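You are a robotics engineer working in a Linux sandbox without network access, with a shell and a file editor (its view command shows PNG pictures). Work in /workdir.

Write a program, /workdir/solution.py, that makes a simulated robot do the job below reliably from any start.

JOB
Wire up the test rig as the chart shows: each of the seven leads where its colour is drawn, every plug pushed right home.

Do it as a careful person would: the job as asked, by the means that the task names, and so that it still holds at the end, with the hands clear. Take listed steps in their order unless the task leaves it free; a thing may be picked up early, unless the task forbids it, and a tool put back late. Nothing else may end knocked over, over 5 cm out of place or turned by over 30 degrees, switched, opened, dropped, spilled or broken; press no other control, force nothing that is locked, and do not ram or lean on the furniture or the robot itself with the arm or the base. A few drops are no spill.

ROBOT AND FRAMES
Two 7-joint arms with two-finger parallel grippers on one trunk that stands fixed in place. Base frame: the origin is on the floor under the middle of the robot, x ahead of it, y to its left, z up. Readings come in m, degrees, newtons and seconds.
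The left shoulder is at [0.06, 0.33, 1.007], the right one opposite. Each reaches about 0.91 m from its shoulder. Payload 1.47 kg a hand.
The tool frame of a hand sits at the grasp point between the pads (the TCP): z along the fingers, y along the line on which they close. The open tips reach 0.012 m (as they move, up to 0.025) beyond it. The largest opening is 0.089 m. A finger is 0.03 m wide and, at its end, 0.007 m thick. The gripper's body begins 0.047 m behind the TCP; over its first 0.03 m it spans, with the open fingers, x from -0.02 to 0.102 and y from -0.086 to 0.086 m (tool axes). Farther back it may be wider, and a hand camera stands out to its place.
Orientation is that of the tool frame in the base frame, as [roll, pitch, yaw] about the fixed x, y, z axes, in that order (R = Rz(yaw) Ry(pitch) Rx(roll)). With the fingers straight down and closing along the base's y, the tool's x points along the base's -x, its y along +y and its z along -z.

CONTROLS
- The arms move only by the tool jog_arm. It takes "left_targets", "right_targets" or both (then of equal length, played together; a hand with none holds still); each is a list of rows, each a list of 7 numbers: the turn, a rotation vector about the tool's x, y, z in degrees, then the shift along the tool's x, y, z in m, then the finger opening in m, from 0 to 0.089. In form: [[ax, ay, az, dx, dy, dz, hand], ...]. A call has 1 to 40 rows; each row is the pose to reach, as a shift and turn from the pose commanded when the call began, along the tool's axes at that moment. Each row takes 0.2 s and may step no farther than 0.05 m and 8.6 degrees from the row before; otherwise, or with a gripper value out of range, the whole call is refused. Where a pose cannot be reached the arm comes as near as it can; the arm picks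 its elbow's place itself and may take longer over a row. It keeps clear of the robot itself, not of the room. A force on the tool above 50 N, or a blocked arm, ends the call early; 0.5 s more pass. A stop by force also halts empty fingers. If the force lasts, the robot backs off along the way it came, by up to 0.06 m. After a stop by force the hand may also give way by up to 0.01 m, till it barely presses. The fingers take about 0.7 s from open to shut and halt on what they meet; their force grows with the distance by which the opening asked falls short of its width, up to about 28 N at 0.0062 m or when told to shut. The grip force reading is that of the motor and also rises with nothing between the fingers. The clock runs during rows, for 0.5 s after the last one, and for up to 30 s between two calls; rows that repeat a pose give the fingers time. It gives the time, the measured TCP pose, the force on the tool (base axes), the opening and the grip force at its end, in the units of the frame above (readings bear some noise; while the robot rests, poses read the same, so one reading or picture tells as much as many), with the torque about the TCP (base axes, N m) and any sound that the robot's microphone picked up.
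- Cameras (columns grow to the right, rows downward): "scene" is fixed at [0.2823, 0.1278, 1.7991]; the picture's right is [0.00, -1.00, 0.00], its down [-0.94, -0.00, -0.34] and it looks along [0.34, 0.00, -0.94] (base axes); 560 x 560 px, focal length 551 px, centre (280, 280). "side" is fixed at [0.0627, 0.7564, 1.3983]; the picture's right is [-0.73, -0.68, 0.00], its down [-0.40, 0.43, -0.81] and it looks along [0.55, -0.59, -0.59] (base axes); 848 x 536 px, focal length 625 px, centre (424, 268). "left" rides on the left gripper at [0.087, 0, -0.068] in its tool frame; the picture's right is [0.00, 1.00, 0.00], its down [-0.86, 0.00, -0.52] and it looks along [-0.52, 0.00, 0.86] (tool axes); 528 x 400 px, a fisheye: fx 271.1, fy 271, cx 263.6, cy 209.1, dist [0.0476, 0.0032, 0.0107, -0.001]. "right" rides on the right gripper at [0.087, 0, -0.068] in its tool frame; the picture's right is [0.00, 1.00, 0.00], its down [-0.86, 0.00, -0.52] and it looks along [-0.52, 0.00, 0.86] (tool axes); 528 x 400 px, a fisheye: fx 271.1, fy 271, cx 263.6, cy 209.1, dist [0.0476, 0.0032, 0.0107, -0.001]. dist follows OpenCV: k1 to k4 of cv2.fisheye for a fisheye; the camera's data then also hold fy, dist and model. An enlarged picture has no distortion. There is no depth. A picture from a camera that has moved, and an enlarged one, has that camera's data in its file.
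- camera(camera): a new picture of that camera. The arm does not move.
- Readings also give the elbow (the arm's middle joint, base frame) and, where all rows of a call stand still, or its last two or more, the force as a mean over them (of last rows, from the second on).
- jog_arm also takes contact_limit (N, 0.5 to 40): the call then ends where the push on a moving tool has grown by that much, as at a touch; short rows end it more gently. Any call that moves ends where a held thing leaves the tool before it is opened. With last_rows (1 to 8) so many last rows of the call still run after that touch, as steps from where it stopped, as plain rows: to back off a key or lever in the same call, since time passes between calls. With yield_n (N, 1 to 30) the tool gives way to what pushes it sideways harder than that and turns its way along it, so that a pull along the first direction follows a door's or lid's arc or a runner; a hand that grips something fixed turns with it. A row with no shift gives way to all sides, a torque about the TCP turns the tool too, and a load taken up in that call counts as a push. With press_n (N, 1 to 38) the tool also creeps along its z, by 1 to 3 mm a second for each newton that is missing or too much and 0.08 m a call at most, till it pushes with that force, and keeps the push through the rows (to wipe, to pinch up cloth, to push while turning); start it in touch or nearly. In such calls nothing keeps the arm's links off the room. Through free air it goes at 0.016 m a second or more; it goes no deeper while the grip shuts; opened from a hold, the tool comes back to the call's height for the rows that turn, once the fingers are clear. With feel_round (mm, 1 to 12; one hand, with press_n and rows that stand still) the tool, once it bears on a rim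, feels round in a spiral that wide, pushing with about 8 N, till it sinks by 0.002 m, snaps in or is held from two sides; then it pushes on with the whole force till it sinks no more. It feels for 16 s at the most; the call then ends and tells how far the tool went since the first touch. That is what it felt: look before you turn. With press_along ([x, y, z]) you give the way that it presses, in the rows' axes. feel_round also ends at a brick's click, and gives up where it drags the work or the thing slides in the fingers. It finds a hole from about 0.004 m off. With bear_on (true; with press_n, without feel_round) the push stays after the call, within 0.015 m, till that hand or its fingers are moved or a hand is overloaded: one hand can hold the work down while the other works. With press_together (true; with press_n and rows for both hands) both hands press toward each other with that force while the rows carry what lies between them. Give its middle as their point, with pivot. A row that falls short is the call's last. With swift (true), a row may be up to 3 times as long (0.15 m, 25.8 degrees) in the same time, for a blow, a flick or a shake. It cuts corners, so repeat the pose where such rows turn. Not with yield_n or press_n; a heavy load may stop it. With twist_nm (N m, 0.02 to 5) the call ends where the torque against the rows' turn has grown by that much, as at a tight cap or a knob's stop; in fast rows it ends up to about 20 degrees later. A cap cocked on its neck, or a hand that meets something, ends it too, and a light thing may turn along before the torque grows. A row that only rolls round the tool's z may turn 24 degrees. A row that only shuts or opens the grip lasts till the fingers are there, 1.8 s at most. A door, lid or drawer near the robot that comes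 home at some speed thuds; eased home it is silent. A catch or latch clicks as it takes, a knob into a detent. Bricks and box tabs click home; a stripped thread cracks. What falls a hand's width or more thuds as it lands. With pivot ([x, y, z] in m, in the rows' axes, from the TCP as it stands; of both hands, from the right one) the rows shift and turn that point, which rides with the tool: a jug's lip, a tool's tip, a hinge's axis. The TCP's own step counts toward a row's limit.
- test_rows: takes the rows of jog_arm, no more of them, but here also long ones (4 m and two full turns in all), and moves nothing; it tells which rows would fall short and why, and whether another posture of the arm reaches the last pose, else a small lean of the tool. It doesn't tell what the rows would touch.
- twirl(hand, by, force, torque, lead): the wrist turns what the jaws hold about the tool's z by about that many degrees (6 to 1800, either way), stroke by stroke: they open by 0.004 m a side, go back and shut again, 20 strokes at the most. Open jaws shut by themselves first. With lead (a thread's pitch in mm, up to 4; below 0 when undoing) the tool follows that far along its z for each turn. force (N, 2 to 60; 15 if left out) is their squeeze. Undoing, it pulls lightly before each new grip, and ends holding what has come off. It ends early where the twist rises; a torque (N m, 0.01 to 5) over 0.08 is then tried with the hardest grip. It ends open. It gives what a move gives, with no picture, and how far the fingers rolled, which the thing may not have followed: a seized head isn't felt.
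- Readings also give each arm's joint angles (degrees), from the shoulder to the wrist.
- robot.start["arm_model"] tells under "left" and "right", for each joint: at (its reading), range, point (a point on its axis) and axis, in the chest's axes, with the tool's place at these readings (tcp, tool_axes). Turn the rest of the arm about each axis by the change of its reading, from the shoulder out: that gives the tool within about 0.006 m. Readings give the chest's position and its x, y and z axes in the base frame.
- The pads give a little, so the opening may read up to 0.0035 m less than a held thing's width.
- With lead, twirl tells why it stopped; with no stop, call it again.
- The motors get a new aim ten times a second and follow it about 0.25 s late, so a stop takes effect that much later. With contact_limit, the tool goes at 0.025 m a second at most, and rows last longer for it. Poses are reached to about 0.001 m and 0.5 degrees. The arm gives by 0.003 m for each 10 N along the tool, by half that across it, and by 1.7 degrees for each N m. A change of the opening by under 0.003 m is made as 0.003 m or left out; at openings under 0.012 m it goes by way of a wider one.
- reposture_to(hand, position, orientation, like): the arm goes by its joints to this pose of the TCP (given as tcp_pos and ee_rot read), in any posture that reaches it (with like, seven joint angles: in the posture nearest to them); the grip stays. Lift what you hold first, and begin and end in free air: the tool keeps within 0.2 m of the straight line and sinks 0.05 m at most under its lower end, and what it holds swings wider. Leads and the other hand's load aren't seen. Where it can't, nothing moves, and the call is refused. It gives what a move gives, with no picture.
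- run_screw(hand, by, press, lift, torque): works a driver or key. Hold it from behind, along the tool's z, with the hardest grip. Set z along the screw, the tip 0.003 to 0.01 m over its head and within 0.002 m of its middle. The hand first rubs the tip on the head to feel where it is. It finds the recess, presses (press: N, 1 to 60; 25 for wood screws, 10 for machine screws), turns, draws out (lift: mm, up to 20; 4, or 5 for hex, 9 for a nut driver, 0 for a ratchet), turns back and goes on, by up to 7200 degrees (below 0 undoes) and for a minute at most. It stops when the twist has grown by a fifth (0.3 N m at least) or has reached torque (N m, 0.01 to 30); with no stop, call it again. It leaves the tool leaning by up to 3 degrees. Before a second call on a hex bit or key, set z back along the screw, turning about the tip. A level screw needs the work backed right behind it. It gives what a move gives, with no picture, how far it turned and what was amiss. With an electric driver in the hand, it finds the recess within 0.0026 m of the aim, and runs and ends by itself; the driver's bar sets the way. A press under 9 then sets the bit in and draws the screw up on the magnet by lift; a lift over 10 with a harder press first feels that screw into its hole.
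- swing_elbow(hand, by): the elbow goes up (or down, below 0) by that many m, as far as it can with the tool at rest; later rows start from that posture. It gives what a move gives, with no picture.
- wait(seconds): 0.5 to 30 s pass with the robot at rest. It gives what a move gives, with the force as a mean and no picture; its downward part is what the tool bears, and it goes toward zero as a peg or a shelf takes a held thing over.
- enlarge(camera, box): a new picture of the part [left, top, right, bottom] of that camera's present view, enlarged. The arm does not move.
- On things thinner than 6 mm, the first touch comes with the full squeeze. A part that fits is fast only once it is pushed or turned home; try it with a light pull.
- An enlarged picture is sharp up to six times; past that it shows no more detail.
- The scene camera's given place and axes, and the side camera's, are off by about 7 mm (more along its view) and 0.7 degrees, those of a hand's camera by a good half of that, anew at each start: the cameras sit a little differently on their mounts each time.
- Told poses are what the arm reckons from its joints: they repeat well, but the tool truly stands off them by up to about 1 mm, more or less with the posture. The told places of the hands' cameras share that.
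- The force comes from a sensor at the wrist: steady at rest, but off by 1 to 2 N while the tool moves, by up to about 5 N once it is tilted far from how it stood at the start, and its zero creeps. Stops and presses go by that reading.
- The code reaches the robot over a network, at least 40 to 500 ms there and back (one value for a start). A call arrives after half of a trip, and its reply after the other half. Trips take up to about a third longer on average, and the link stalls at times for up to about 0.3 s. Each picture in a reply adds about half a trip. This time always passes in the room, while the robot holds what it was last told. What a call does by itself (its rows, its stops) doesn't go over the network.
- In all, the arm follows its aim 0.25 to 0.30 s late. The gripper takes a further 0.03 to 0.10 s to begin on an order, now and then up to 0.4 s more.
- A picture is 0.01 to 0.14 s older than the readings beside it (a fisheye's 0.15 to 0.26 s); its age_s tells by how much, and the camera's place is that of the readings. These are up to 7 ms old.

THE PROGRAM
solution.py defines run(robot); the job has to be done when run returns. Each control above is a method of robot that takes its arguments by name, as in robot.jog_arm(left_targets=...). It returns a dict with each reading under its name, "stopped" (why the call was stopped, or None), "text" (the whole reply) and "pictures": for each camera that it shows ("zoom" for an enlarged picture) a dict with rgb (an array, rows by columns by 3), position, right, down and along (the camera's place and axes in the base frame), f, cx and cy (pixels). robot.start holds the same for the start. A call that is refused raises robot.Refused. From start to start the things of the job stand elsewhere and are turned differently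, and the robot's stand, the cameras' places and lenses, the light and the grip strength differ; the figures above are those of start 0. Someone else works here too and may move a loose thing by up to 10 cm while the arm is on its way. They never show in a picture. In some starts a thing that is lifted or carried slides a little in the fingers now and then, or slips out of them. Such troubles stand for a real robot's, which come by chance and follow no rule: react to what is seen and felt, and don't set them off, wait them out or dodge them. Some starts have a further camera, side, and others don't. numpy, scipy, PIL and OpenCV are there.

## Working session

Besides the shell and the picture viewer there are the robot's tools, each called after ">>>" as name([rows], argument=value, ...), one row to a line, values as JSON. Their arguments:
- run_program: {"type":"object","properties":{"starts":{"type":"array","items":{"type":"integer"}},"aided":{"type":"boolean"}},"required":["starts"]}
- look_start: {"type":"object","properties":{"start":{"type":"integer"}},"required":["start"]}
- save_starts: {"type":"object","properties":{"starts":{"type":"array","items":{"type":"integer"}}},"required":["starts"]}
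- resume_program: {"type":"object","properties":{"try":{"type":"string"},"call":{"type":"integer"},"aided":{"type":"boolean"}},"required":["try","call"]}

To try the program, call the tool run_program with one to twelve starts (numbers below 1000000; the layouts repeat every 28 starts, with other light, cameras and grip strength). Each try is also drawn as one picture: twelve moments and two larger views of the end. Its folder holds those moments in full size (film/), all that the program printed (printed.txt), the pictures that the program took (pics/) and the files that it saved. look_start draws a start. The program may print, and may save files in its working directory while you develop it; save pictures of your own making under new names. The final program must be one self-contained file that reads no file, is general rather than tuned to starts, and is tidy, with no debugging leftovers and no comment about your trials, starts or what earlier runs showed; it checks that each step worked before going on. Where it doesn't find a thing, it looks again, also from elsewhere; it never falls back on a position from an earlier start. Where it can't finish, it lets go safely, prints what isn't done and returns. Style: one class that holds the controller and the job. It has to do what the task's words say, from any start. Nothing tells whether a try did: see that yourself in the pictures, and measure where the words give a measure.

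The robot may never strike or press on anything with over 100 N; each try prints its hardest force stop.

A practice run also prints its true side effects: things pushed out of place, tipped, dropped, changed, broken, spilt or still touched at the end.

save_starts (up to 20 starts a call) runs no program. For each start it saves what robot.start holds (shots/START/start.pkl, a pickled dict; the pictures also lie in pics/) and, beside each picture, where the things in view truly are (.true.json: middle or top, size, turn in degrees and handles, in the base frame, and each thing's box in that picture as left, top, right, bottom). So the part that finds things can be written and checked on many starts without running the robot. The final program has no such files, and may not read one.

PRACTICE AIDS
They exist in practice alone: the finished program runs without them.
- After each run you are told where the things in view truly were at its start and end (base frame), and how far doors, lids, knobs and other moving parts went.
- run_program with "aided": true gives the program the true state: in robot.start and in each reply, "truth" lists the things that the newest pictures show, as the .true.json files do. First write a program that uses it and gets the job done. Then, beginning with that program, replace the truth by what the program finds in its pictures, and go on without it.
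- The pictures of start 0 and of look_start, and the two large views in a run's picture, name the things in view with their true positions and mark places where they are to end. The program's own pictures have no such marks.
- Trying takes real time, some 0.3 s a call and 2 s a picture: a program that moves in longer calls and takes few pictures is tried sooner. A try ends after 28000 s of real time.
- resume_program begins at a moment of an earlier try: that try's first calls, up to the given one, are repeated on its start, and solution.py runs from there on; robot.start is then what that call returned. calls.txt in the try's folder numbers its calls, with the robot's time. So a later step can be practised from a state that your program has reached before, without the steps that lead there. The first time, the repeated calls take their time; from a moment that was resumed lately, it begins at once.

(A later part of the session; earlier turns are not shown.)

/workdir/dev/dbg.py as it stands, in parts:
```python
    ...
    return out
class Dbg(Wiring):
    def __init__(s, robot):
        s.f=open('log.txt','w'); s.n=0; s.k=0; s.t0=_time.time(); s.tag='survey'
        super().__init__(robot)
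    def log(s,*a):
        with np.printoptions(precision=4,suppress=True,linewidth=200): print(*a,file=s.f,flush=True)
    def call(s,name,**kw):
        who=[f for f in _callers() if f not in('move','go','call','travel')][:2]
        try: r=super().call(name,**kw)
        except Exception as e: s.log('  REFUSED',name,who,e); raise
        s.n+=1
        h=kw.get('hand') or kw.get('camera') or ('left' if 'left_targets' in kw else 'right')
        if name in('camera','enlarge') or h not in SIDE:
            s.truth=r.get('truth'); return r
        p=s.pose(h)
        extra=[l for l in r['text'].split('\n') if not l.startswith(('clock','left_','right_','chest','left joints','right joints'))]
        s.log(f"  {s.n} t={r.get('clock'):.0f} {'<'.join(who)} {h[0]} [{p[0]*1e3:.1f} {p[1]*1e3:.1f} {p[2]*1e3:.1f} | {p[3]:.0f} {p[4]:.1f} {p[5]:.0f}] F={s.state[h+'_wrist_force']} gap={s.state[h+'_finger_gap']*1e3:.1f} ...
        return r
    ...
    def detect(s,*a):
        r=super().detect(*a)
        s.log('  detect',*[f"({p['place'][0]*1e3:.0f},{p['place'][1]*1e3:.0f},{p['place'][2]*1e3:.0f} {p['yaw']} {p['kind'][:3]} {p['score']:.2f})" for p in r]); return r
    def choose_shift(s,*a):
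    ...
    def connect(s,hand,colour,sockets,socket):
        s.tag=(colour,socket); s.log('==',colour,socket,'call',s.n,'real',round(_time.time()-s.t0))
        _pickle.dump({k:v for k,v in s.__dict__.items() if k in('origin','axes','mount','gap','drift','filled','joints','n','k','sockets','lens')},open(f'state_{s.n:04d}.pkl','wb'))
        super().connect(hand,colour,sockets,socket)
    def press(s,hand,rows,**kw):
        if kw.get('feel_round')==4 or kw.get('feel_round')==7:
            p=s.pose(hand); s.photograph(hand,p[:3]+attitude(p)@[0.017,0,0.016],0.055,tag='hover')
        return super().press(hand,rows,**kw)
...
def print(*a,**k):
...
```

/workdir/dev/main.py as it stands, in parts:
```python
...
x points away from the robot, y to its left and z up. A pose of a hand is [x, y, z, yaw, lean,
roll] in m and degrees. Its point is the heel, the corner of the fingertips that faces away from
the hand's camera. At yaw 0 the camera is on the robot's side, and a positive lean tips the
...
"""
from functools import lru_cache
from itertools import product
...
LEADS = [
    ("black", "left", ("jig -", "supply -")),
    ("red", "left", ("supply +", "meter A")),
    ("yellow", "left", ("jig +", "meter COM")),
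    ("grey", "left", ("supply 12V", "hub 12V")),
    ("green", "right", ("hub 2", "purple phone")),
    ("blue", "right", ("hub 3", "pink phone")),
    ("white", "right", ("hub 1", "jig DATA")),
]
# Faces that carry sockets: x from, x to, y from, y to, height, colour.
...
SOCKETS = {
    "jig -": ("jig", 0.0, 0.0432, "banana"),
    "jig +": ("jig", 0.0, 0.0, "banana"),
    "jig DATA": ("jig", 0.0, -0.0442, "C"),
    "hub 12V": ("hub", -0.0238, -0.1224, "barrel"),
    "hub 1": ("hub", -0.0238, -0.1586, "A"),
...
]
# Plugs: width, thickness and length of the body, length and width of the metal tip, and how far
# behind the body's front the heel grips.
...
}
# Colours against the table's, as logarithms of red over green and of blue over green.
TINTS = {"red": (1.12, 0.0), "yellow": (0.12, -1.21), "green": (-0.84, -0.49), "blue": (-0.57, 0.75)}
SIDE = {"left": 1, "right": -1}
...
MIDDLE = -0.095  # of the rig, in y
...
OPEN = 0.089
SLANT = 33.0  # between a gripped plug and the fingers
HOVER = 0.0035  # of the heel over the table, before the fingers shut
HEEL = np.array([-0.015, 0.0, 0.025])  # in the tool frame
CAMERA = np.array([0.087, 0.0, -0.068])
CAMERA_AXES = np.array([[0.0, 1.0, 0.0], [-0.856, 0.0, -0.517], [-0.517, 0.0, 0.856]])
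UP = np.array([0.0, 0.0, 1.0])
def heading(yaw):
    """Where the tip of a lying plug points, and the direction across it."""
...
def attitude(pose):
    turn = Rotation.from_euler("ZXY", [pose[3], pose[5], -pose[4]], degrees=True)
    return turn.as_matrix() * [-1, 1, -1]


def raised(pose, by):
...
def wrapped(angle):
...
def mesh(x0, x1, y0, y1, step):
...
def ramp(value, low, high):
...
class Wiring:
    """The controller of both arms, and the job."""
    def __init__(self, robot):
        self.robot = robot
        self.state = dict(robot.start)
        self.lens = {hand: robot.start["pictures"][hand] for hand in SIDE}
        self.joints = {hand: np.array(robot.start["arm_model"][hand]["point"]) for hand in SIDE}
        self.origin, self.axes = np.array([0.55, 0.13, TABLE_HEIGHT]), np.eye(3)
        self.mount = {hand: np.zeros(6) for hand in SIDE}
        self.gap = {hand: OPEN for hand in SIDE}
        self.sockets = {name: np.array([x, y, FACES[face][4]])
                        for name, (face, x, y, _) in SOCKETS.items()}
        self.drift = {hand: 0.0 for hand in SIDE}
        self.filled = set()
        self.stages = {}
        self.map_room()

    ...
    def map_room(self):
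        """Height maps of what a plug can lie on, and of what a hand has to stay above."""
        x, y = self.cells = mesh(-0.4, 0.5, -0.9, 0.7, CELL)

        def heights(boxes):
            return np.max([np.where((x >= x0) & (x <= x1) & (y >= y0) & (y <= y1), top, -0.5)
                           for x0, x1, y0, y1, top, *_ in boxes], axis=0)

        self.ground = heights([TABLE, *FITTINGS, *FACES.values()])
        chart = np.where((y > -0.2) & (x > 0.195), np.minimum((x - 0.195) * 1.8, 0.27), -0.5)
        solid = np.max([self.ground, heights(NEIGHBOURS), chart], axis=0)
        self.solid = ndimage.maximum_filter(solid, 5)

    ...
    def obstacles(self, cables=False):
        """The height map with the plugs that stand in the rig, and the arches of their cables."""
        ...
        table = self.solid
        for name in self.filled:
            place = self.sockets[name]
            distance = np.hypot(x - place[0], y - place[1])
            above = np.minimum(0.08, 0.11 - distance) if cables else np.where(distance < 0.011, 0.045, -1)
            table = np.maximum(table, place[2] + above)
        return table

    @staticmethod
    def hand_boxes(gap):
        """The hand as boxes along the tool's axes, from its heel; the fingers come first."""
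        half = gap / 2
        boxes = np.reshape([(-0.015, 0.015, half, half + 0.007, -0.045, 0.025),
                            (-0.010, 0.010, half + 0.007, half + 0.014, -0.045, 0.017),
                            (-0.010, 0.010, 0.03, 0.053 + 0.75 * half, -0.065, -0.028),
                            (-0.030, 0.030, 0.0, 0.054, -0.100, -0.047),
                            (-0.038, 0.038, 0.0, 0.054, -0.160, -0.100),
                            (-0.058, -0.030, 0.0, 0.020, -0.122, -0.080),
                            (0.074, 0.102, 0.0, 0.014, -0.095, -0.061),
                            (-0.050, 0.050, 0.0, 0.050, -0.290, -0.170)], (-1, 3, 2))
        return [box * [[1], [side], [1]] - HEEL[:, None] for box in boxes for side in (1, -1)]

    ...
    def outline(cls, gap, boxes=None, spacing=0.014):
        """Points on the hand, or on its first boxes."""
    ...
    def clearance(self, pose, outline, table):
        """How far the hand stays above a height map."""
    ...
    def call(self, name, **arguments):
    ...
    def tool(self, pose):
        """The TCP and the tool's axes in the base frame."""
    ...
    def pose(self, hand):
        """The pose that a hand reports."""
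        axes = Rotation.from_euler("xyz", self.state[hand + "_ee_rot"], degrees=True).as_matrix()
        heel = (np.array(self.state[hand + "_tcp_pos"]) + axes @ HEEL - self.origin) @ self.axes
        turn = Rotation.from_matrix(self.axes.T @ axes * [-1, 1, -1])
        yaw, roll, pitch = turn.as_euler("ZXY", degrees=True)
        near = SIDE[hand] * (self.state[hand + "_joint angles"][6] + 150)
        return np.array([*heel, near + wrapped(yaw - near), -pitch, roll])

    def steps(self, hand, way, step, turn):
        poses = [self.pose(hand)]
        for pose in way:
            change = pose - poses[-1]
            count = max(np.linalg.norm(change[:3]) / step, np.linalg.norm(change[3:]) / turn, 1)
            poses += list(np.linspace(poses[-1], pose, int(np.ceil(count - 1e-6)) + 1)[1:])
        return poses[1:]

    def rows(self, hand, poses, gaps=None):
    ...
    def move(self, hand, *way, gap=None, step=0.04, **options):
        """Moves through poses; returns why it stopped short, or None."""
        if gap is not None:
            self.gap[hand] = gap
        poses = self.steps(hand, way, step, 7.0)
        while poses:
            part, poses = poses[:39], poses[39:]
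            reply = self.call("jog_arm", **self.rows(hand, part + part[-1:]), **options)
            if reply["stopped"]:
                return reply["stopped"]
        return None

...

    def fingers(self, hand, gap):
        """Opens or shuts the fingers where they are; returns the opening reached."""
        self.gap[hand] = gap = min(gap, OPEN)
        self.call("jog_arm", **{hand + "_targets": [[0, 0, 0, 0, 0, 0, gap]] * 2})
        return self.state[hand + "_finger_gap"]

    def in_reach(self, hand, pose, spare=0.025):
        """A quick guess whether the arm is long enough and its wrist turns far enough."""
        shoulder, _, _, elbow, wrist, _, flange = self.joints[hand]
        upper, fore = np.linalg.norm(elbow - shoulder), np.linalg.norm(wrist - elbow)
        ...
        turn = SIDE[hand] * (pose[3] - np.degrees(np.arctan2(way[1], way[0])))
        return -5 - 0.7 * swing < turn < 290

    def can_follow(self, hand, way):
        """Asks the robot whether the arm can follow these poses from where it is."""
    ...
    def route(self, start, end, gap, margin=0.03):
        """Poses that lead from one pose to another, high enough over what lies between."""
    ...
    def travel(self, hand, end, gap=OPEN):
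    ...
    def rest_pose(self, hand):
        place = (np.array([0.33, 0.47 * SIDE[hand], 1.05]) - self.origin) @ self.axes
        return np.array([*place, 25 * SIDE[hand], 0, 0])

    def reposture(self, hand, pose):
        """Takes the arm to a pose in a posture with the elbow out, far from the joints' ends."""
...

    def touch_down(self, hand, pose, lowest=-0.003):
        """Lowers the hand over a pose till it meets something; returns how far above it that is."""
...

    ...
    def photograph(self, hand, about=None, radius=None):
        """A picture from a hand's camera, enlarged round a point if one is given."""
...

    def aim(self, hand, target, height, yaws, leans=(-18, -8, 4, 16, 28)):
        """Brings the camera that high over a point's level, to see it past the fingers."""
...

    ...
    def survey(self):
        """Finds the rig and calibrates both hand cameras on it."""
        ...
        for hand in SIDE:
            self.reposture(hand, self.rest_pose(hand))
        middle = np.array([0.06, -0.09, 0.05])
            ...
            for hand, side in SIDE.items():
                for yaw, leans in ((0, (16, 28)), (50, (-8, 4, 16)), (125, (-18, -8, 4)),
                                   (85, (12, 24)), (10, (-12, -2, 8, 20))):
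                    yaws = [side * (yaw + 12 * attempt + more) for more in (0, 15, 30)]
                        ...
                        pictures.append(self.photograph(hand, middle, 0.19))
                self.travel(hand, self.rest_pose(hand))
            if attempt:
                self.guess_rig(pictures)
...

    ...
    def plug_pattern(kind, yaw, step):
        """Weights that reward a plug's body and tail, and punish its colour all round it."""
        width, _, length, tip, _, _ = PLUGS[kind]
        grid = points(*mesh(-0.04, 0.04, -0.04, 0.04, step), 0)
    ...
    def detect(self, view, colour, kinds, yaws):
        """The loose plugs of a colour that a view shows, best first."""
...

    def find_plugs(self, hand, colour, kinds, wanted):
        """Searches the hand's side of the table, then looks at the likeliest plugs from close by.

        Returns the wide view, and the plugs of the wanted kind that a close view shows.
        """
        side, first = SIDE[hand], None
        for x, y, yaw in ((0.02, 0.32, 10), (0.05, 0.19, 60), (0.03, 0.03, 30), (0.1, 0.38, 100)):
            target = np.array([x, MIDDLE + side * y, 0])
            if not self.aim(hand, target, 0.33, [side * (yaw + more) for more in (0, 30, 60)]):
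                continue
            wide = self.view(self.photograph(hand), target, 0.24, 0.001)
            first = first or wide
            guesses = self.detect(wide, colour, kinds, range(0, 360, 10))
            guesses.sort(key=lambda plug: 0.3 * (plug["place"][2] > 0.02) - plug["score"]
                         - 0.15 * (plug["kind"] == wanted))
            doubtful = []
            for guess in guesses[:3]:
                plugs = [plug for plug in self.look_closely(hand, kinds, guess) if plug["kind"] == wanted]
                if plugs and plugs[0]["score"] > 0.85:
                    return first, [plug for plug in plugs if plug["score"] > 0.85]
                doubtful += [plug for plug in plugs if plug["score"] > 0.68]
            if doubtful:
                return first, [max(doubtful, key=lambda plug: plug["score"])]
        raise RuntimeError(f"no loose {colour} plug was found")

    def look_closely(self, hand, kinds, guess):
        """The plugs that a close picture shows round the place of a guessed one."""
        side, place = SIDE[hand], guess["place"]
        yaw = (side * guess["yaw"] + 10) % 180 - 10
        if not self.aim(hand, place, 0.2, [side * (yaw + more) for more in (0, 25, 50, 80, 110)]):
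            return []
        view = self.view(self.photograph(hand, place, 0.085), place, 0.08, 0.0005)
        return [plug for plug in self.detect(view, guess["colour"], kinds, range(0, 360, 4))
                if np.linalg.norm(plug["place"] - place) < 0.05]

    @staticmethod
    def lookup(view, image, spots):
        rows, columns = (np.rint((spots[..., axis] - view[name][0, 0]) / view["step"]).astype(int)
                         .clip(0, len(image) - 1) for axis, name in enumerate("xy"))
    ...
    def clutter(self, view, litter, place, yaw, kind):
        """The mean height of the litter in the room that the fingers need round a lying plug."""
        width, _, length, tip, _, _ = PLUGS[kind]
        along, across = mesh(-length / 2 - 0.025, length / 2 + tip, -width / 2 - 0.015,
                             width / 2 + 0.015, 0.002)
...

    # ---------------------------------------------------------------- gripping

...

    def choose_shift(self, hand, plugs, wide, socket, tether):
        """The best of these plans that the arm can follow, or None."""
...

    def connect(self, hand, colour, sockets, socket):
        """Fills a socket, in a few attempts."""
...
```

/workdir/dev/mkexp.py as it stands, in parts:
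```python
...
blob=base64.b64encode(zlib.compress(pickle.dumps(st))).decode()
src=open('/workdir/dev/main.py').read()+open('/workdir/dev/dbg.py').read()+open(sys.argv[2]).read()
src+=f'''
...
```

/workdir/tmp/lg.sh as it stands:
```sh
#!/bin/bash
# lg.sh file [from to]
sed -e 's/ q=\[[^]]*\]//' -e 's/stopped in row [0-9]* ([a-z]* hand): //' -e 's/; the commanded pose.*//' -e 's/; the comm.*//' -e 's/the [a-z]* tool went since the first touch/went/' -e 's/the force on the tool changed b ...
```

```bash
cd /workdir; tail -c 600 solution.py | cut -c1-150; grep -c 'def exp' solution.py
```

```text
0nqnjH8nmP7ZblxTi+xXia06fshcZGp4/L/cO/Gb3DP1b44kLR7TGkoloLynGvXDS1Bd/8mRwZv6LuSo77+QL/rr6kKcLKQa0tre1tkT/bZKfXj5qxdX3rQwKX93fZxf1Hbr4/C8/3f01rGxoizd2f
def run(robot):
    import base64,zlib
    st=_pickle.loads(zlib.decompress(base64.b64decode(BLOB)))
    robot.start=dict(robot.start,pictures=st['lens'],arm_model={h:dict(point=st['joints'][h]) for h in SIDE})
    global _W
    _W=w=Dbg(robot); w.__dict__.update(st)
    try: exp(w)
    except Exception: w.log(_tb.format_exc()); print(_tb.format_exc()[-600:])
    w.log('END real',round(_time.time()-w.t0))
1
```

>>> resume_program(try="015_start4", call=31)

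```text
start 4: the program ran to its end; ended at 95 s after 88 calls; force stops 0; side effects: none; picture: runs/016_start4/film.png
truly, at the start (base frame, m): black lead middle [0.599, 0.291, 0.753]; black plug middle [0.477, 0.327, 0.756], turned -103.0 degrees; black plug middle [0.469, 0.294, 0.756], turned -103.0 degrees; red lead middle [0.502, 0.312, 0.755]; red plug middle [0.375, 0.312, 0.756], turned -84.0 degrees; red plug middle [0.378, 0.278, 0.756], turned -84.0 degrees; yellow lead middle [0.605, 0.389, 0.753]; yellow plug middle [0.493, 0.455, 0.756], turned -113.0 degrees; yellow plug middle [0.48, 0.423, 0.756], turned -113.0 degrees; grey lead middle [0.61, 0.474, 0.753]; grey plug middle [0.502, 0.539, 0.756], turned -113.0 degrees; grey plug middle [0.488, 0.507, 0.756], turned -113.0 degrees; white lead middle [0.475, -0.077, 0.759]; white plug middle [0.343, -0.087, 0.754], turned -76.0 degrees; white plug middle [0.367, -0.104, 0.754], turned -77.0 degrees; blue lead middle [0.558, -0.213, 0.752]
truly, at the end (base frame, m): black lead middle [0.599, 0.291, 0.753]; black plug middle [0.477, 0.327, 0.756], turned -103.0 degrees; black plug middle [0.469, 0.294, 0.756], turned -103.0 degrees; red lead middle [0.502, 0.312, 0.755]; red plug middle [0.375, 0.312, 0.756], turned -84.0 degrees; red plug middle [0.378, 0.278, 0.756], turned -84.0 degrees; yellow lead middle [0.605, 0.389, 0.753]; yellow plug middle [0.493, 0.455, 0.756], turned -113.0 degrees; yellow plug middle [0.48, 0.423, 0.756], turned -113.0 degrees; grey lead middle [0.61, 0.474, 0.753]; grey plug middle [0.502, 0.539, 0.756], turned -113.0 degrees; grey plug middle [0.488, 0.507, 0.756], turned -113.0 degrees; white lead middle [0.475, -0.077, 0.759]; white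 plug middle [0.343, -0.087, 0.754], turned -76.0 degrees; white plug middle [0.367, -0.104, 0.754], turned -77.0 degrees; blue lead middle [0.558, -0.213, 0.752]
```

```bash
cd /workdir; grep -c ' ok$' runs/016_start4/log.txt; grep -v ' ok$' runs/016_start4/log.txt | cut -c1-280
```

```text
80
left 0.616 0.032 (0.05, 0.2) -25 [5] left hand would fall short: row 4, 5 (row 4: the arm is stretched; short by 0.069 m and 17.0 degrees; no clear posture reaches the last pose from here; it does with the tool turned by [-13.0, -27.0, 0.0] degrees about the base axe
left 0.616 0.032 (0.05, 0.45) 0 [5] left hand would fall short: row 4, 5 (row 4: joint 1 at its end (1 is at the shoulder); short by 0.044 m and 16.0 degrees; no clear posture reaches the last pose from here; it does with the tool turned by [18.0, -21.0, -11.0] degr
left 0.616 0.232 (0.05, 0.2) -25 [5] left hand would fall short: row 4, 5 (row 4: the arm is stretched; short by 0.028 m and 8.0 degrees; no clear posture reaches the last pose from here; it does with the tool turned by [8.0, -27.0, -11.0] degrees about the base axes
left 0.616 0.232 (0.05, 0.45) 0 [5] left hand would fall short: row 4, 5 (row 4: joint 1 at its end (1 is at the shoulder); short by 0.075 m and 26.0 degrees; no clear posture reaches the last pose from here)
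right 0.616 0.032 (0.05, 0.2) -25 [5] right hand would fall short: row 4, 5 (row 4: the arm is stretched; short by 0.036 m and 10.0 degrees; no clear posture reaches the last pose from here; it does with the tool turned by [12.0, -27.0, 0.0] degrees about the base axe
right 0.616 0.032 (0.05, 0.45) 0 [5] right hand would fall short: row 4, 5 (row 4: joint 1 at its end (1 is at the shoulder); short by 0.054 m and 20.0 degrees; no clear posture reaches the last pose from here; it does with the tool turned by [0.0, -30.0, 0.0] degree
right 0.616 0.232 (0.05, 0.2) -25 [5] right hand would fall short: row 4, 5 (row 4: the arm is stretched; short by 0.094 m and 22.0 degrees; no clear posture reaches the last pose from here)
right 0.616 0.232 (0.05, 0.45) 0 [5] right hand would fall short: row 4, 5 (row 4: joint 1 at its end (1 is at the shoulder); short by 0.043 m and 16.0 degrees; no clear posture reaches the last pose from here; it does with the tool turned by [18.0, -21.0, -11.0] deg
END real 59
```

```bash
cd /workdir; for s in 0 1 2 4; do echo "#### $s"; W=260 tmp/lg.sh runs/015_start$s/log.txt | sed 's/stops so far: [0-9]*, the hardest at [0-9]* N//' | awk '/^==/{job=$3" "$4} /press<press/{ $1="";$2="";$3="";$4=""; print job":"$0}' | sed 's/  */ /g; s/gap=//; s/heard: //' | cut -c1-125; done; grep -h -o 'heard: [a-z ,]*' runs/015_start*/log.txt | sort | uniq -c
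```

```text
#### 0
jig -: [2.1 42.7 60.5 | 0 42.2 -0] F=[2.2, 0.0, 0.0] 12.0 went: [-0.0036, -0.0003, -0.0207] snap SANK
supply -: [104.0 11.9 93.5 | -1 39.6 -1] F=[-0.2, 0.7, 1.4] 12.0 went: [-0.0038, 0.0018, -0.0202] snap SANK
supply +: [103.5 46.7 94.4 | 1 37.7 -0] F=[-1.7, 1.2, 2.1] 12.0 went: [-0.0039, -0.0002, -0.0185] snap SANK
meter A: [105.0 -74.8 68.4 | 1 36.0 1] F=[1.0, 0.8, 0.3] 12.0 went: [-0.0042, -0.0003, -0.0177] snap SANK
jig +: [4.7 -0.4 60.3 | 1 36.5 0] F=[0.0, 1.0, 0.8] 12.0 went: [-0.0034, -0.0014, -0.0178] snap SANK
supply 12V: [104.9 -23.3 91.7 | 1 40.2 0] F=[-0.2, 0.8, 0.1] 12.0 went: [-0.0026, -0.0004, -0.0111] snap SANK
hub 2: [-22.6 -192.5 62.6 | -0 33.2 -0] F=[-0.2, -1.6, 1.0] 0.0 went: [-0.0018, 0.0004, -0.0057] the held thing left the tool
hub 2: [-37.6 -198.7 41.8 | -2 33.5 -1] F=[-3.5, -2.9, 8.1] 0.0 went: [-0.0153, -0.004, -0.0089]
hub 2: [-37.6 -198.7 41.9 | -2 34.1 -0] F=[-9.2, -7.5, 25.7] 0.0
hub 2: [-36.9 -194.5 41.5 | -1 32.9 -1] F=[-9.2, -7.3, 26.0] 0.0
hub 2: [-8.2 -193.9 55.9 | -4 42.5 2] F=[0.6, -2.3, 2.5] 17.2 went: [0.0082, 0.0011, -0.0151] SANK
hub 2: [-7.9 -193.5 55.6 | -4 43.3 1] F=[-8.2, -10.1, 26.5] 17.2
hub 2: [-15.7 -197.2 50.0 | -0 32.9 0] F=[-4.5, -13.6, 25.7] 0.0
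hub 2: [-22.7 -191.9 53.5 | -2 38.9 -0] F=[0.3, -2.3, 2.3] 17.2 went: [-0.0035, 0.0026, -0.016] snap SANK
hub 3: [-19.8 -227.8 54.7 | -1 41.7 -0] F=[-1.2, -2.7, 2.8] 17.2 went: [-0.0022, 0.0002, -0.0137] snap SANK
hub 1: [-18.2 -157.5 55.8 | -1 38.6 -0] F=[0.0, -2.1, 1.4] 17.2 went: [-0.0011, -0.0001, -0.0107] snap SANK
jig DATA: [3.0 -43.0 54.7 | -2 36.9 0] F=[0.4, -2.3, 2.6] 13.3 went: [-0.0015, 0.0002, -0.0073] SANK
jig DATA: [2.8 -43.0 54.8 | -2 37.3 0] F=[-8.7, -13.2, 25.9] 13.3
jig DATA: [4.2 -42.8 53.3 | -0 33.5 0] F=[-7.4, -9.1, 25.8] 13.3
#### 1
jig -: [5.5 41.5 60.4 | 0 37.0 -1] F=[1.4, -0.2, 1.0] 12.0 went: [-0.0006, -0.0002, -0.0126] snap SANK
supply +: [105.9 44.5 95.5 | -0 38.5 -0] F=[3.1, -0.4, -0.7] 12.0 went: [-0.0006, 0.0003, -0.0127] snap SANK
meter A: [105.6 -77.1 68.5 | 1 35.8 0] F=[1.7, 0.6, 0.2] 12.0 went: [-0.0009, -0.0005, -0.0124] snap SANK
jig +: [6.0 -2.0 60.9 | 0 37.0 1] F=[2.0, 0.3, 1.1] 12.0 went: [-0.0011, -0.0002, -0.0123] snap SANK
supply 12V: [105.2 -25.6 92.5 | 0 38.6 0] F=[1.1, 0.7, 0.9] 12.0 went: [-0.0008, 0.0002, -0.0095] snap SANK
hub 2: [-21.1 -194.5 53.8 | -3 37.8 -1] F=[0.9, -1.4, 1.5] 17.2 went: [-0.0017, -0.0001, -0.0103] snap SANK
purple phone: [189.1 -209.8 164.4 | -3 42.7 -0] F=[0.3, -0.5, 1.2] 12.8 went: [-0.0001, -0.0005, -0.0148] snap SANK
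hub 3: [-21.9 -228.9 56.8 | -3 33.0 -1] F=[-4.2, -9.2, 12.2] 17.2 went: [-0.0019, 0.0015, -0.0046]
hub 3: [-20.5 -228.6 52.5 | -3 33.2 -0] F=[0.8, -0.9, -0.1] 17.2 snap the force on the tool passed its limit at 50 N (the rea
pink phone: [118.6 -189.8 165.4 | 1 42.9 1] F=[-0.4, -0.6, 0.7] 13.2 went: [0.0, -0.0019, -0.0126] snap SANK
hub 1: [-26.2 -160.5 53.4 | 3 34.6 1] F=[1.3, 1.1, 8.6] 16.8 went: [-0.006, -0.0034, -0.0039]
hub 1: [-27.1 -160.2 51.2 | 2 35.2 1] F=[-6.4, -5.5, 25.6] 17.2
hub 1: [-26.5 -158.1 49.4 | 1 31.9 -0] F=[-13.8, -6.8, 25.5] 17.6
#### 2
jig -: [4.4 42.8 57.6 | 0 36.3 0] F=[-0.2, -0.3, 0.4] 12.0 went: [-0.0012, 0.0, -0.0124] snap SANK
supply +: [105.2 45.5 93.8 | 0 36.4 0] F=[-0.8, -0.1, 0.1] 12.0 went: [-0.0015, 0.0002, -0.0132] snap SANK
supply 12V: [103.7 -24.3 91.2 | 1 38.4 -0] F=[0.1, -0.4, -1.1] 12.0 went: [-0.0025, -0.0003, -0.0106] snap SANK
hub 2: [-19.1 -192.5 55.1 | -2 38.1 -1] F=[-0.1, 0.2, 1.5] 16.8 went: [-0.0012, 0.0023, -0.0112] snap SANK
hub 3: [-20.8 -226.9 54.1 | -2 37.6 -0] F=[-1.1, -0.2, 1.0] 16.8 went: [-0.0016, 0.0021, -0.0109] snap SANK
#### 4
jig -: [5.8 42.6 59.9 | -0 35.7 -0] F=[0.3, -0.5, 0.0] 11.8 went: [-0.0009, 0.0003, -0.0103] snap SANK
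supply -: [106.0 10.7 96.9 | 0 34.7 -0] F=[-1.7, 0.0, 4.6] 11.8 went: [-0.0011, 0.0, -0.0091] SANK
supply -: [107.8 10.6 96.6 | 0 35.7 -1] F=[-14.9, 2.7, 27.5] 11.8
supply -: [105.5 11.0 86.6 | -0 31.5 -0] F=[-12.6, 2.7, 26.9] 11.8
supply +: [105.6 45.7 95.6 | -0 35.7 -0] F=[0.4, -0.5, 1.9] 11.8 went: [-0.001, 0.0005, -0.0117] snap SANK
meter A: [106.0 -75.7 68.3 | 0 35.8 1] F=[1.0, -0.4, 1.3] 11.8 went: [-0.001, -0.0007, -0.0115] snap SANK
jig +: [5.4 -0.4 60.0 | 1 36.0 0] F=[0.2, -0.2, 2.0] 11.8 went: [-0.0011, 0.0003, -0.0114] snap SANK
supply 12V: [104.5 -24.0 92.0 | -1 36.8 0] F=[0.0, -0.2, 0.9] 11.8 went: [-0.0012, 0.0001, -0.0083] snap SANK
hub 12V: [-18.5 -123.8 59.4 | 1 36.3 2] F=[0.5, 0.7, 1.6] 11.8 went: [-0.001, -0.0012, -0.0037] SANK
hub 12V: [-19.0 -124.0 59.3 | 2 37.5 2] F=[-6.5, 8.1, 27.3] 11.8
hub 12V: [-17.4 -122.3 51.5 | -0 32.2 -0] F=[-5.1, 8.9, 26.1] 11.8
hub 2: [-20.5 -193.1 54.7 | -1 39.9 0] F=[0.2, 0.9, -1.0] 16.6 went: [-0.0009, 0.0, -0.0122] snap SANK
hub 3: [-18.5 -228.1 55.3 | -1 39.7 0] F=[-0.5, -0.5, 0.6] 17.0 went: [-0.0008, 0.0002, -0.0098] snap SANK
pink phone: [113.4 -187.1 163.5 | -3 34.0 0] F=[1.0, 0.2, 7.3] 13.3 went: [-0.0014, 0.0017, -0.0026]
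pink phone: [115.2 -187.1 158.5 | -3 35.3 0] F=[-3.0, -5.3, 25.2] 13.3 snap
      1 heard: snap
     25 heard: snap stopped in row 
      5 heard: snap stops so far
      2 heard: thud stops so far
```

```bash
cd /workdir; cp dev/main.py dev/main_v2.py; python - <<'E'
s=open('dev/main.py').read()
def rep(a,b,n=1):
    global s
    assert s.count(a)>=1,a
    s=s.replace(a,b)
def between(a,b,new):
    global s
    i=s.index(a); j=s.index(b,i); s=s[:i]+new+s[j:]
between('roll] in m and degrees.','"""\nfrom','''roll] in m and degrees. Its point is the toe, the corner of the fingertips on the camera's side.
At yaw 0 the camera is on the side away from the robot, and a positive lean tips the fingers away
from the robot. A lying plug has the yaw of the hand that grips it with the camera over its cable.
''')
rep('from functools import','from collections import Counter\nfrom functools import')
between('# Plugs: width','# Colours against','''# Plugs as they lie: width, height and length of the body, and length of the metal tip.
PLUGS = {
    "banana": (0.012, 0.012, 0.032, 0.016),
    "barrel": (0.012, 0.012, 0.028, 0.010),
    "A": (0.017, 0.009, 0.027, 0.008),
    "C": (0.013, 0.008, 0.024, 0.006),
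    "A on edge": (0.009, 0.017, 0.027, 0.008),
    "C on edge": (0.008, 0.013, 0.024, 0.006),
}
''')
between('SLANT = 33.0','CAMERA = ','''SLANT = 30.0  # of the fingers from upright, when they grip a lying plug to push it in
TOE = np.array([0.015, 0.0, 0.025])  # in the tool frame
''')
rep('* [-1, 1, -1]','* [1, -1, -1]')
rep('HEEL','TOE'); rep('from its heel','from its toe')
rep('''        self.stages = {}
''','''        self.yaw = {hand: -180.0 * side for hand, side in SIDE.items()}
''')
rep('maximum_filter(solid, 5)','maximum_filter(solid, 3)')
between('        heel = (np.array(self.state','    def steps','''        toe = (np.array(self.state[hand + "_tcp_pos"]) + axes @ TOE - self.origin) @ self.axes
        turn = Rotation.from_matrix(self.axes.T @ axes * [1, -1, -1])
        yaw, roll, pitch = turn.as_euler("ZXY", degrees=True)
        return np.array([*toe, self.yaw[hand] + wrapped(yaw - self.yaw[hand]), -pitch, roll])

''')
between('            reply = self.call("jog_arm", **self.rows(hand, part','    def fingers','''            rows = self.rows(hand, part + part[-1:])
            self.yaw[hand] = (self.pose(hand)[3] + part[-1][3]) / 2
            stopped = self.call("jog_arm", **rows, **options)["stopped"]
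            self.yaw[hand] = self.pose(hand)[3]
            if stopped:
                return stopped
        return None

    def go(self, hand, *way, **options):
        """A move through free air, which has to arrive."""
        for part in (way, way[-1:]):
            stopped = self.move(hand, *part, **options)
            miss = self.pose(hand) - way[-1]
            if stopped:
                break
            if np.linalg.norm(miss[:3]) < 0.003 and np.linalg.norm(miss[3:]) < 2.5:
                return
        raise RuntimeError(f"the {hand} hand did not arrive ({stopped or 'out of reach'})")

''')
rep('return -5 - 0.7 * swing < turn < 290','return -185 - 0.7 * swing < turn < 110')
rep('25 * SIDE[hand], 0, 0])','-90 * SIDE[hand], 0, 0])')
between('    def reposture(','    def touch_down','''    def rest(self, hand):
        """Takes the arm aside, into a posture with the elbow out and far from the joints' ends."""
        pose = self.rest_pose(hand)
        if self.pose(hand)[2] < 0.28:
            self.move(hand, *self.route(self.pose(hand), pose, OPEN), gap=OPEN)
        place, axes = self.tool(pose)
        self.call("reposture_to", hand=hand, position=place.tolist(),
                  orientation=Rotation.from_matrix(axes).as_euler("xyz", degrees=True).tolist(),
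                  like=[-60, 30, 60, 120, -50, 60, -50])
        self.yaw[hand] = pose[3]

''')
rep('leans=(-18, -8, 4, 16, 28)','leans=(18, 8, -4, -16, -28)')
rep('            self.reposture(hand, self.rest_pose(hand))','            self.rest(hand)')
rep('''((0, (16, 28)), (50, (-8, 4, 16)), (125, (-18, -8, 4)),
                                   (85, (12, 24)), (10, (-12, -2, 8, 20))):''','''((-180, (-16, -28)), (-170, (12, 2, -8, -20)), (-130, (8, -4, -16)),
                                   (-95, (-12, -24)), (-55, (18, 8, -4))):''')
rep('''                self.travel(hand, self.rest_pose(hand))
            if attempt''','''                self.rest(hand)
            if attempt''')
rep('width, _, length, tip, _, _ = PLUGS[kind]','width, _, length, tip = PLUGS[kind]')
between('    def find_plugs(','    @staticmethod\n    def lookup','''    def find_plugs(self, hand, colour, kinds, wanted):
        """Searches the hand's side of the table, then looks at the likeliest plugs from close by.

        Returns the wide view, and the plugs of the wanted kind that a close view shows.
        """
        side, first = SIDE[hand], None
        shapes = [shape for shape in PLUGS if shape.split()[0] in kinds]
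        for x, y, yaw in ((0.02, 0.32, -60), (0.05, 0.19, -100), (0.03, 0.03, -30), (0.1, 0.38, 0)):
            target = np.array([x, MIDDLE + side * y, 0])
            if not self.aim(hand, target, 0.33, [side * (yaw + more) for more in (0, 30, -30)]):
                continue
            wide = self.view(self.photograph(hand), target, 0.24, 0.001)
            first = first or wide
            guesses = self.detect(wide, colour, shapes, range(0, 360, 10))
            guesses.sort(key=lambda plug: 0.3 * (plug["place"][2] > 0.02) - plug["score"]
                         - 0.15 * (plug["kind"] == wanted))
            doubtful = []
            for guess in guesses[:3]:
                plugs = [plug for plug in self.look_closely(hand, shapes, guess)
                         if plug["kind"] == wanted or plug["kind"].endswith("on edge")]
                if plugs and plugs[0]["score"] > 0.85:
                    return first, [plug for plug in plugs if plug["score"] > 0.85]
                doubtful += [plug for plug in plugs if plug["score"] > 0.68]
            if doubtful:
                return first, [max(doubtful, key=lambda plug: plug["score"])]
        raise RuntimeError(f"no loose {colour} plug was found")

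    def look_closely(self, hand, shapes, guess):
        """The plugs that a close picture shows round the place of a guessed one."""
        side, place = SIDE[hand], guess["place"]
        yaw = np.clip(side * self.hand_yaw(hand, guess["yaw"]), -120, 40)
        if not self.aim(hand, place, 0.2, [side * (yaw + more) for more in (0, -25, 25, -55, 55)]):
            return []
        view = self.view(self.photograph(hand, place, 0.085), place, 0.08, 0.0005)
        return [plug for plug in self.detect(view, guess["colour"], shapes, range(0, 360, 4))
                if np.linalg.norm(plug["place"] - place) < 0.05]

''')
rep('''        along, across = mesh(-length / 2 - 0.025, length / 2 + tip,''','''        along, across = mesh(-length / 2 - 0.015, length / 2 + tip,''')
i=s.index('    # ---------------------------------------------------------------- gripping')
s=s[:i]+'''    # ---------------------------------------------------------------- moving a plug that lies badly

    @staticmethod
    def hand_yaw(hand, yaw):
        """The same direction as a yaw within the range of a hand."""
        return SIDE[hand] * ((SIDE[hand] * yaw + 240) % 360 - 240)

    def fits(self, hand, pose, gap, table):
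        """Whether the hand can come down into a pose."""
        return (self.in_reach(hand, pose) and self.in_reach(hand, raised(pose, 0.06))
                and self.clearance(raised(pose, 0.002), self.outline(gap), table) > 0)

    def rests_on(self, plug, litter, pose, gap):
        """How far above a pose the fingers would come to rest on litter, and how much they meet."""
        spots = self.outline(gap, 4, 0.003) @ attitude(pose).T + pose[:3]
        depths = self.lookup(plug["view"], litter, spots) + plug["place"][2] - spots[:, 2]
        return max(depths.max(), 0), (depths > 0.001).sum()

    def steep_grips(self, hand, plug):
        """Costs, poses and openings with which the hand can take a plug from above."""
        width, thickness = PLUGS[plug["kind"]][:2]
        forward, sideways = heading(plug["yaw"])
        table, litter, grips = self.obstacles(), self.litter(plug["view"], plug), []
        for flip, (lean, ahead), roll, shift, (room, aside) in product(
                (0, 180), ((-20, 0.007), (-8, 0.013), (8, 0.017), (20, 0.021), (35, 0.023)),
                (0, -10, 10, -20, 20), (0, 0.007, -0.007),
                ((0.01, 0), (0.01, 0.0025), (0.01, -0.0025), (0.005, 0))):
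            yaw, gap = self.hand_yaw(hand, plug["yaw"] + flip), width + room
            place = plug["place"] + shift * forward + aside * sideways - ahead * heading(yaw)[0]
            pose = np.array([*place, yaw, lean, roll])
            pose[2] -= (self.outline(gap) @ attitude(pose)[2]).min()
            height, amount = self.rests_on(plug, litter, pose, gap)
            higher = height + ((gap + width) / 2 + 0.007) * np.sin(np.radians(abs(roll)))
            if higher < thickness - 0.003 and self.fits(hand, pose, gap, table):
                caught = self.rests_on(plug, litter, pose, width + 0.003)[1]
                grips.append((flip / 300 + abs(lean) / 80 + abs(roll) / 10 + abs(shift) * 70
                              + abs(aside) * 100 + (0.01 - room) * 100 + height * 200
                              + np.sqrt(amount + caught) / 5, pose, gap))
        return sorted(grips, key=lambda grip: grip[0])

    def free_places(self, hand, plug, wide, tether):
        """Costs, places and turns by which a plug would come to lie in the open."""
        side, kind, places = SIDE[hand], plug["kind"], []
        litter = self.litter(wide, plug)
        litter[(wide["maps"][plug["colour"]] > 0.5) & (litter < 0.01)] *= 0.3
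        for x, y, turn in product(np.arange(-0.105, 0.06, 0.015), np.arange(0.205, 0.47, 0.015),
                                  (0, -30, 30, -60, 60)):
            place, yaw = np.array([x, MIDDLE + side * y, 0]), plug["yaw"] + turn
            way, tail = place - plug["place"], place - 0.05 * heading(yaw)[0]
            if np.linalg.norm(way) > 0.025:
                places.append((abs(turn) / 60 + np.linalg.norm(way) * 4 + max(-way @ heading(yaw)[0], 0) * 8
                               + 5000 * self.clutter(wide, litter, place, yaw, kind)
                               + ramp(y, 0.25, 0.2) + 0.4 * ramp(x, -0.085, -0.105) + ramp(x, 0, 0.1)
                               + 15 * max(np.linalg.norm(tail - tether) - 0.24, 0), place, turn))
        table, good = self.obstacles(), []
        for cost, place, turn in sorted(places, key=lambda choice: choice[0]):
            slants = [self.slant_pose(hand, dict(plug, place=place, yaw=plug["yaw"] + turn + more), 0.028)
                      for more in (0, -15, 15)]
            if len(good) < 30 and all(self.fits(hand, slant, 0.03, table) for slant in slants):
                good.append((cost, place, turn))
        return good

    def shift(self, hand, plug, wide, tether):
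        """Carries a plug to a free place; False if the hand has no way to do so."""
        width, thickness = PLUGS[plug["kind"]][:2]
        table, plans = self.obstacles(), []
        for (cost, grip, gap), (more, place, turn) in product(
                self.steep_grips(hand, plug)[:20], self.free_places(hand, plug, wide, tether)):
            spin = Rotation.from_euler("z", turn, degrees=True)
            put = np.array([*place + spin.apply(grip[:3] - plug["place"]), grip[3] + turn, *grip[4:]])
            if self.fits(hand, put, gap, table):
                plans.append((cost + more, grip, gap, put, plug["yaw"] + turn))
        plans.sort(key=lambda plan: plan[0])
        for _, grip, gap, put, yaw in plans[:2] + plans[2::max(len(plans) // 8, 1)]:
            if self.can_follow(hand, [raised(grip, 0.06), grip, raised(put, 0.04), put]):
                break
        else:
            return False
        met = self.reach_for(hand, grip, gap, thickness - 0.003)
        if self.fingers(hand, 0) < 0.0025:
            raise RuntimeError("the fingers shut on nothing")
        lead_in = raised(put, 0.02 + met) - [*0.03 * heading(yaw)[0], 0, 0, 0]
        lift = max(0.025 - self.clearance(pose, self.outline(width), table) + pose[2]
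                   for pose in np.linspace(grip, lead_in, 15))
        self.go(hand, *[raised(pose, lift - pose[2]) for pose in (grip, lead_in)], lead_in,
                raised(put, 0.012 + met), step=0.03)
        self.touch_down(hand, put)
        self.let_go(hand)
        return True

    def nudge(self, hand, plug):
        """Drags a plug with the shut fingers on its back: away from a wall, or over onto its flat.

        False if the hand has no way to do so.
        """
        kind, place = plug["kind"], plug["place"]
        forward, sideways = heading(plug["yaw"])
        table, litter, ways, drags = self.obstacles(), self.litter(plug["view"], plug), [], []
        body = np.array([along * forward + across * sideways
                         for along in (-0.012, 0.012, 0.028) for across in (-0.002, 0.002)])
        for angle in (-90, 90) if kind.endswith("on edge") else range(-120, 121, 30):
            way = 0.035 * heading(plug["yaw"] + angle)[0]
            x, y, _ = (place + body[:, None] + np.linspace(0.3 * way, way, 5)).T
            if ((self.height(self.ground, x, y) <= place[2]) & (self.height(self.ground, x, y) >= 0)).all():
                x, y, _ = (place + way + body[:, None] + 0.025 * np.array([sideways, -sideways])).T
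                ways.append((abs(angle) / 150 + 3 * (self.height(self.ground, x, y) > 0).mean()
                             + 1000 * self.clutter(plug["view"], litter, place + way, plug["yaw"], kind), way))
        for (cost, way), turn, lean, roll, aside in product(
                ways, (0, 90, 180, 270), (0, -15, 15), (0, -12, 12), (0, 0.35, -0.35, 0.7, -0.7)):
            pose = np.array([0, 0, 0, self.hand_yaw(hand, plug["yaw"] + turn), lean, roll])
            spots = self.outline(0) @ attitude(pose).T
            sole = spots[spots[:, 2] < spots[:, 2].min() + 0.0005]
            offset = aside * max(np.ptp(sole @ sideways) / 2, 0.004)
            pose[:3] = place + offset * sideways + PLUGS[kind][1] * UP - sole.mean(0)
            end = pose + [*way, 0, 0, 0]
            if self.fits(hand, pose, 0, table) and self.fits(hand, end, 0, table):
                drags.append((cost + abs(lean) / 40 + abs(roll) / 20 + abs(aside) + abs(pose[3]) / 500
                              + np.sqrt(self.rests_on(plug, litter, raised(pose, -0.002), 0)[1]) / 3, pose, end))
        for _, pose, end in sorted(drags, key=lambda drag: drag[0])[:30:3]:
            if self.can_follow(hand, [raised(pose, 0.06), pose, end]):
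                self.travel(hand, raised(pose, 0.02), 0)
                met = self.touch_down(hand, pose, -0.006)
                self.call("jog_arm", **self.rows(hand, self.steps(hand, [raised(end, met)], 0.002, 7)),
                          press_n=3, press_along=(-attitude(pose)[2]).tolist())
                self.go(hand, raised(self.pose(hand), 0.05))
                return True
        return False

    # ---------------------------------------------------------------- plugging in

    def slant_pose(self, hand, plug, behind):
        """The pose that grips a lying plug to push it in, with the toe that far behind its front."""
        toe = plug["place"] + (PLUGS[plug["kind"]][2] / 2 - behind) * heading(plug["yaw"])[0]
        return np.array([*toe, self.hand_yaw(hand, plug["yaw"]), -SLANT, 0])

    def socket_pose(self, hand, socket, behind, play=0.0):
        """The pose in which a plug's tip touches a socket, with the toe that far off its underside."""
        kind = SOCKETS[socket][3]
        width, thickness, _, tip = PLUGS[kind]
        poses = [np.array([*self.sockets[socket] + [0, self.drift[hand], tip + behind]
                           - (thickness / 2 - play) * heading(yaw)[0], yaw, 90 - SLANT, 0])
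                 for yaw in ((0, 15, -15, 30, -30, 45, -45) if width == thickness else (0,))]
        table = self.obstacles()
        return max(poses, key=lambda pose: min(self.clearance(raised(pose, -tip), self.outline(width), table), 0))

    def reach_for(self, hand, pose, gap, highest):
        """Lowers the open fingers round a plug; returns how far above the pose they come to rest."""
        self.travel(hand, raised(pose, 0.025), gap)
        met = self.touch_down(hand, pose)
        if met > highest:
            raise RuntimeError("something lies under the fingers")
        return met

    def let_go(self, hand):
        self.fingers(hand, max(self.state[hand + "_finger_gap"], 0.012) + 0.008)
        self.move(hand, raised(self.pose(hand), 0.05))

    def press(self, hand, rows, **options):
        """Pushes the gripped plug straight down; tells whether it snapped home."""
        reply = self.call("jog_arm", **{hand + "_targets": [[0, 0, 0, 0, 0, 0, 0]] * rows},
                          press_along=(-attitude(self.pose(hand))[2]).tolist(), **options)
        return "snap" in reply["text"]

    def push_in(self, hand, socket, mouth):
        """Pushes the gripped plug home from over its socket; tells whether it got there."""
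        tip = PLUGS[SOCKETS[socket][3]][3]
        for spiral in (4, 7, 10):
            self.go(hand, raised(mouth, 0.005), step=0.008)
            if self.press(hand, 3, press_n=24, feel_round=spiral):
                return True
            if mouth[2] - self.pose(hand)[2] > 0.3 * tip and self.press(hand, 8, press_n=26, yield_n=2):
                return True
            self.move(hand, raised(self.pose(hand), mouth[2] + 0.008 - self.pose(hand)[2]), step=0.005)
        return False

    def back_off(self, hand, width):
        """Leaves a plug in its socket, and draws the hand out from under the cable."""
        self.fingers(hand, width + 0.007)
        pose = self.pose(hand)
        away = pose - [*0.04 * attitude(pose)[:, 2], 0, 0, 0]
        self.go(hand, away, away + [-0.04, 0, 0.11, 0, -35, 0], step=0.02)

    def take(self, hand, plug, socket):
        """Grips a plug where it lies and pushes it home; False if there is no room for that grip."""
        width, thickness = PLUGS[plug["kind"]][:2]
        behind = 0.022 if "phone" in socket else 0.028
        slant, gap = self.slant_pose(hand, plug, behind), width + 0.01
        litter = self.litter(plug["view"], plug)
        above = raised(self.socket_pose(hand, socket, behind), 0.03)
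        if not (plug["kind"] == SOCKETS[socket][3] and self.fits(hand, slant, gap, self.obstacles())
                and all(self.rests_on(plug, litter, slant, opening)[0] < thickness - 0.0072
                        for opening in (gap - 0.006, gap + 0.002))
                and self.can_follow(hand, [raised(slant, 0.06), slant, *self.route(slant, above, width)])):
            return False
        met = self.reach_for(hand, slant, gap, thickness - 0.0065)
        opening = self.fingers(hand, 0)
        if abs(opening - width) > 0.0012:
            self.let_go(hand)
            if abs(opening - thickness) < 0.0012:
                return self.nudge(hand, dict(plug, kind=plug["kind"] + " on edge"))
            raise RuntimeError("the plug does not sit right in the fingers")
        mouth = self.socket_pose(hand, socket, behind, met)
        self.go(hand, *self.route(self.pose(hand), raised(mouth, 0.03), width, 0.06), step=0.03)
        if self.push_in(hand, socket, mouth):
            self.filled.add(socket)
            self.back_off(hand, width)
            return True
        lead_in = raised(slant, 0.03) - [*0.02 * heading(slant[3])[0], 0, 0, 0]
        self.go(hand, *self.route(self.pose(hand), lead_in, width, 0.06), raised(slant, 0.015), step=0.03)
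        self.touch_down(hand, slant)
        raise RuntimeError("the plug did not go in")

    def connect(self, hand, colour, sockets, socket):
        """Fills a socket; a plug that cannot be gripped for that is first moved."""
        kinds = {SOCKETS[name][3] for name in sockets if name not in self.filled}
        tether = self.sockets[next((name for name in sockets if name in self.filled), socket)]
        used = Counter()
        for _ in range(7):
            try:
                wide, plugs = self.find_plugs(hand, colour, kinds, SOCKETS[socket][3])
                plugs.sort(key=lambda plug: (plug["kind"] not in kinds, SIDE[hand] * plug["place"][1]))
                means = {"take": lambda plug: self.take(hand, plug, socket),
                         "shift": lambda plug: self.shift(hand, plug, wide, tether),
                         "nudge": lambda plug: self.nudge(hand, plug)}
                order = ["take", "shift", "nudge"] if plugs[0]["kind"] in kinds else ["nudge", "shift"]
                for name, plug in product(sorted(order, key=lambda name: used[name] // 2), plugs):
                    used[name] += 1
                    if means[name](plug):
                        break
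                    used[name] -= 1
                else:
                    self.rest(hand)
            except (RuntimeError, self.robot.Refused) as trouble:
                print(f"{colour} to {socket}: {trouble}")
                self.let_go(hand)
            if socket in self.filled:
                return

    def run(self):
        self.survey()
        for hand in SIDE:
            for colour, owner, sockets in LEADS:
                for socket in sockets:
                    if owner == hand:
                        self.connect(hand, colour, sockets, socket)
            self.rest(hand)
        missing = [name for name in SOCKETS if name not in self.filled]
        print("Not plugged in: " + ", ".join(missing) if missing else "All leads are plugged in.")


def run(robot):
    Wiring(robot).run()
'''
rep('''    ("green", "right", ("hub 2", "purple phone")),
    ("blue", "right", ("hub 3", "pink phone")),
    ("white", "right", ("hub 1", "jig DATA")),
''','''    ("white", "right", ("jig DATA", "hub 1")),
    ("green", "right", ("hub 2", "purple phone")),
    ("blue", "right", ("hub 3", "pink phone")),
''')
open('dev/main.py','w').write(s)

d=open('dev/dbg.py').read()
i=d.index('    def choose_shift'); j=d.index('    def connect')
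d=d[:i]+'''    def _m(s,name,hand,plug,*a):
        s.log('>>',name,plug['kind'],np.round(plug['place']*1e3),plug['yaw'])
        r=getattr(super(),name)(hand,plug,*a)
        if not r: s.log('   no way')
        return r
    def take(s,*a): return s._m('take',*a)
    def shift(s,*a): return s._m('shift',*a)
    def nudge(s,*a): return s._m('nudge',*a)
'''+d[j:]
d=d.replace("'drift','filled'","'drift','yaw','filled'")
d=d.replace("        who=[f","        if _time.time()-s.t0>CAP: raise KeyError('time cap')\n        who=[f")
d=d.replace("class Dbg","CAP=1900\nclass Dbg")
d=d.replace("p[:3]+attitude(p)@[0.017,0,0.016],0.055","p[:3]+[-0.006,0,-0.02],0.055")
d=d.replace("p['kind'][:3]","p['kind'][:3].replace(' o','e')")
d=d.replace("*[e[:170] for e in extra])","*[e[:170] for e in extra if not e.startswith('stops so far')])")
open('dev/dbg.py','w').write(d)
E
cat dev/main.py dev/dbg.py > solution.py; python -c "import solution"; sed -i 's/^CAP=1900/CAP=600/' solution.py; grep -n "heel" dev/main.py
```

```text
(no output)
```

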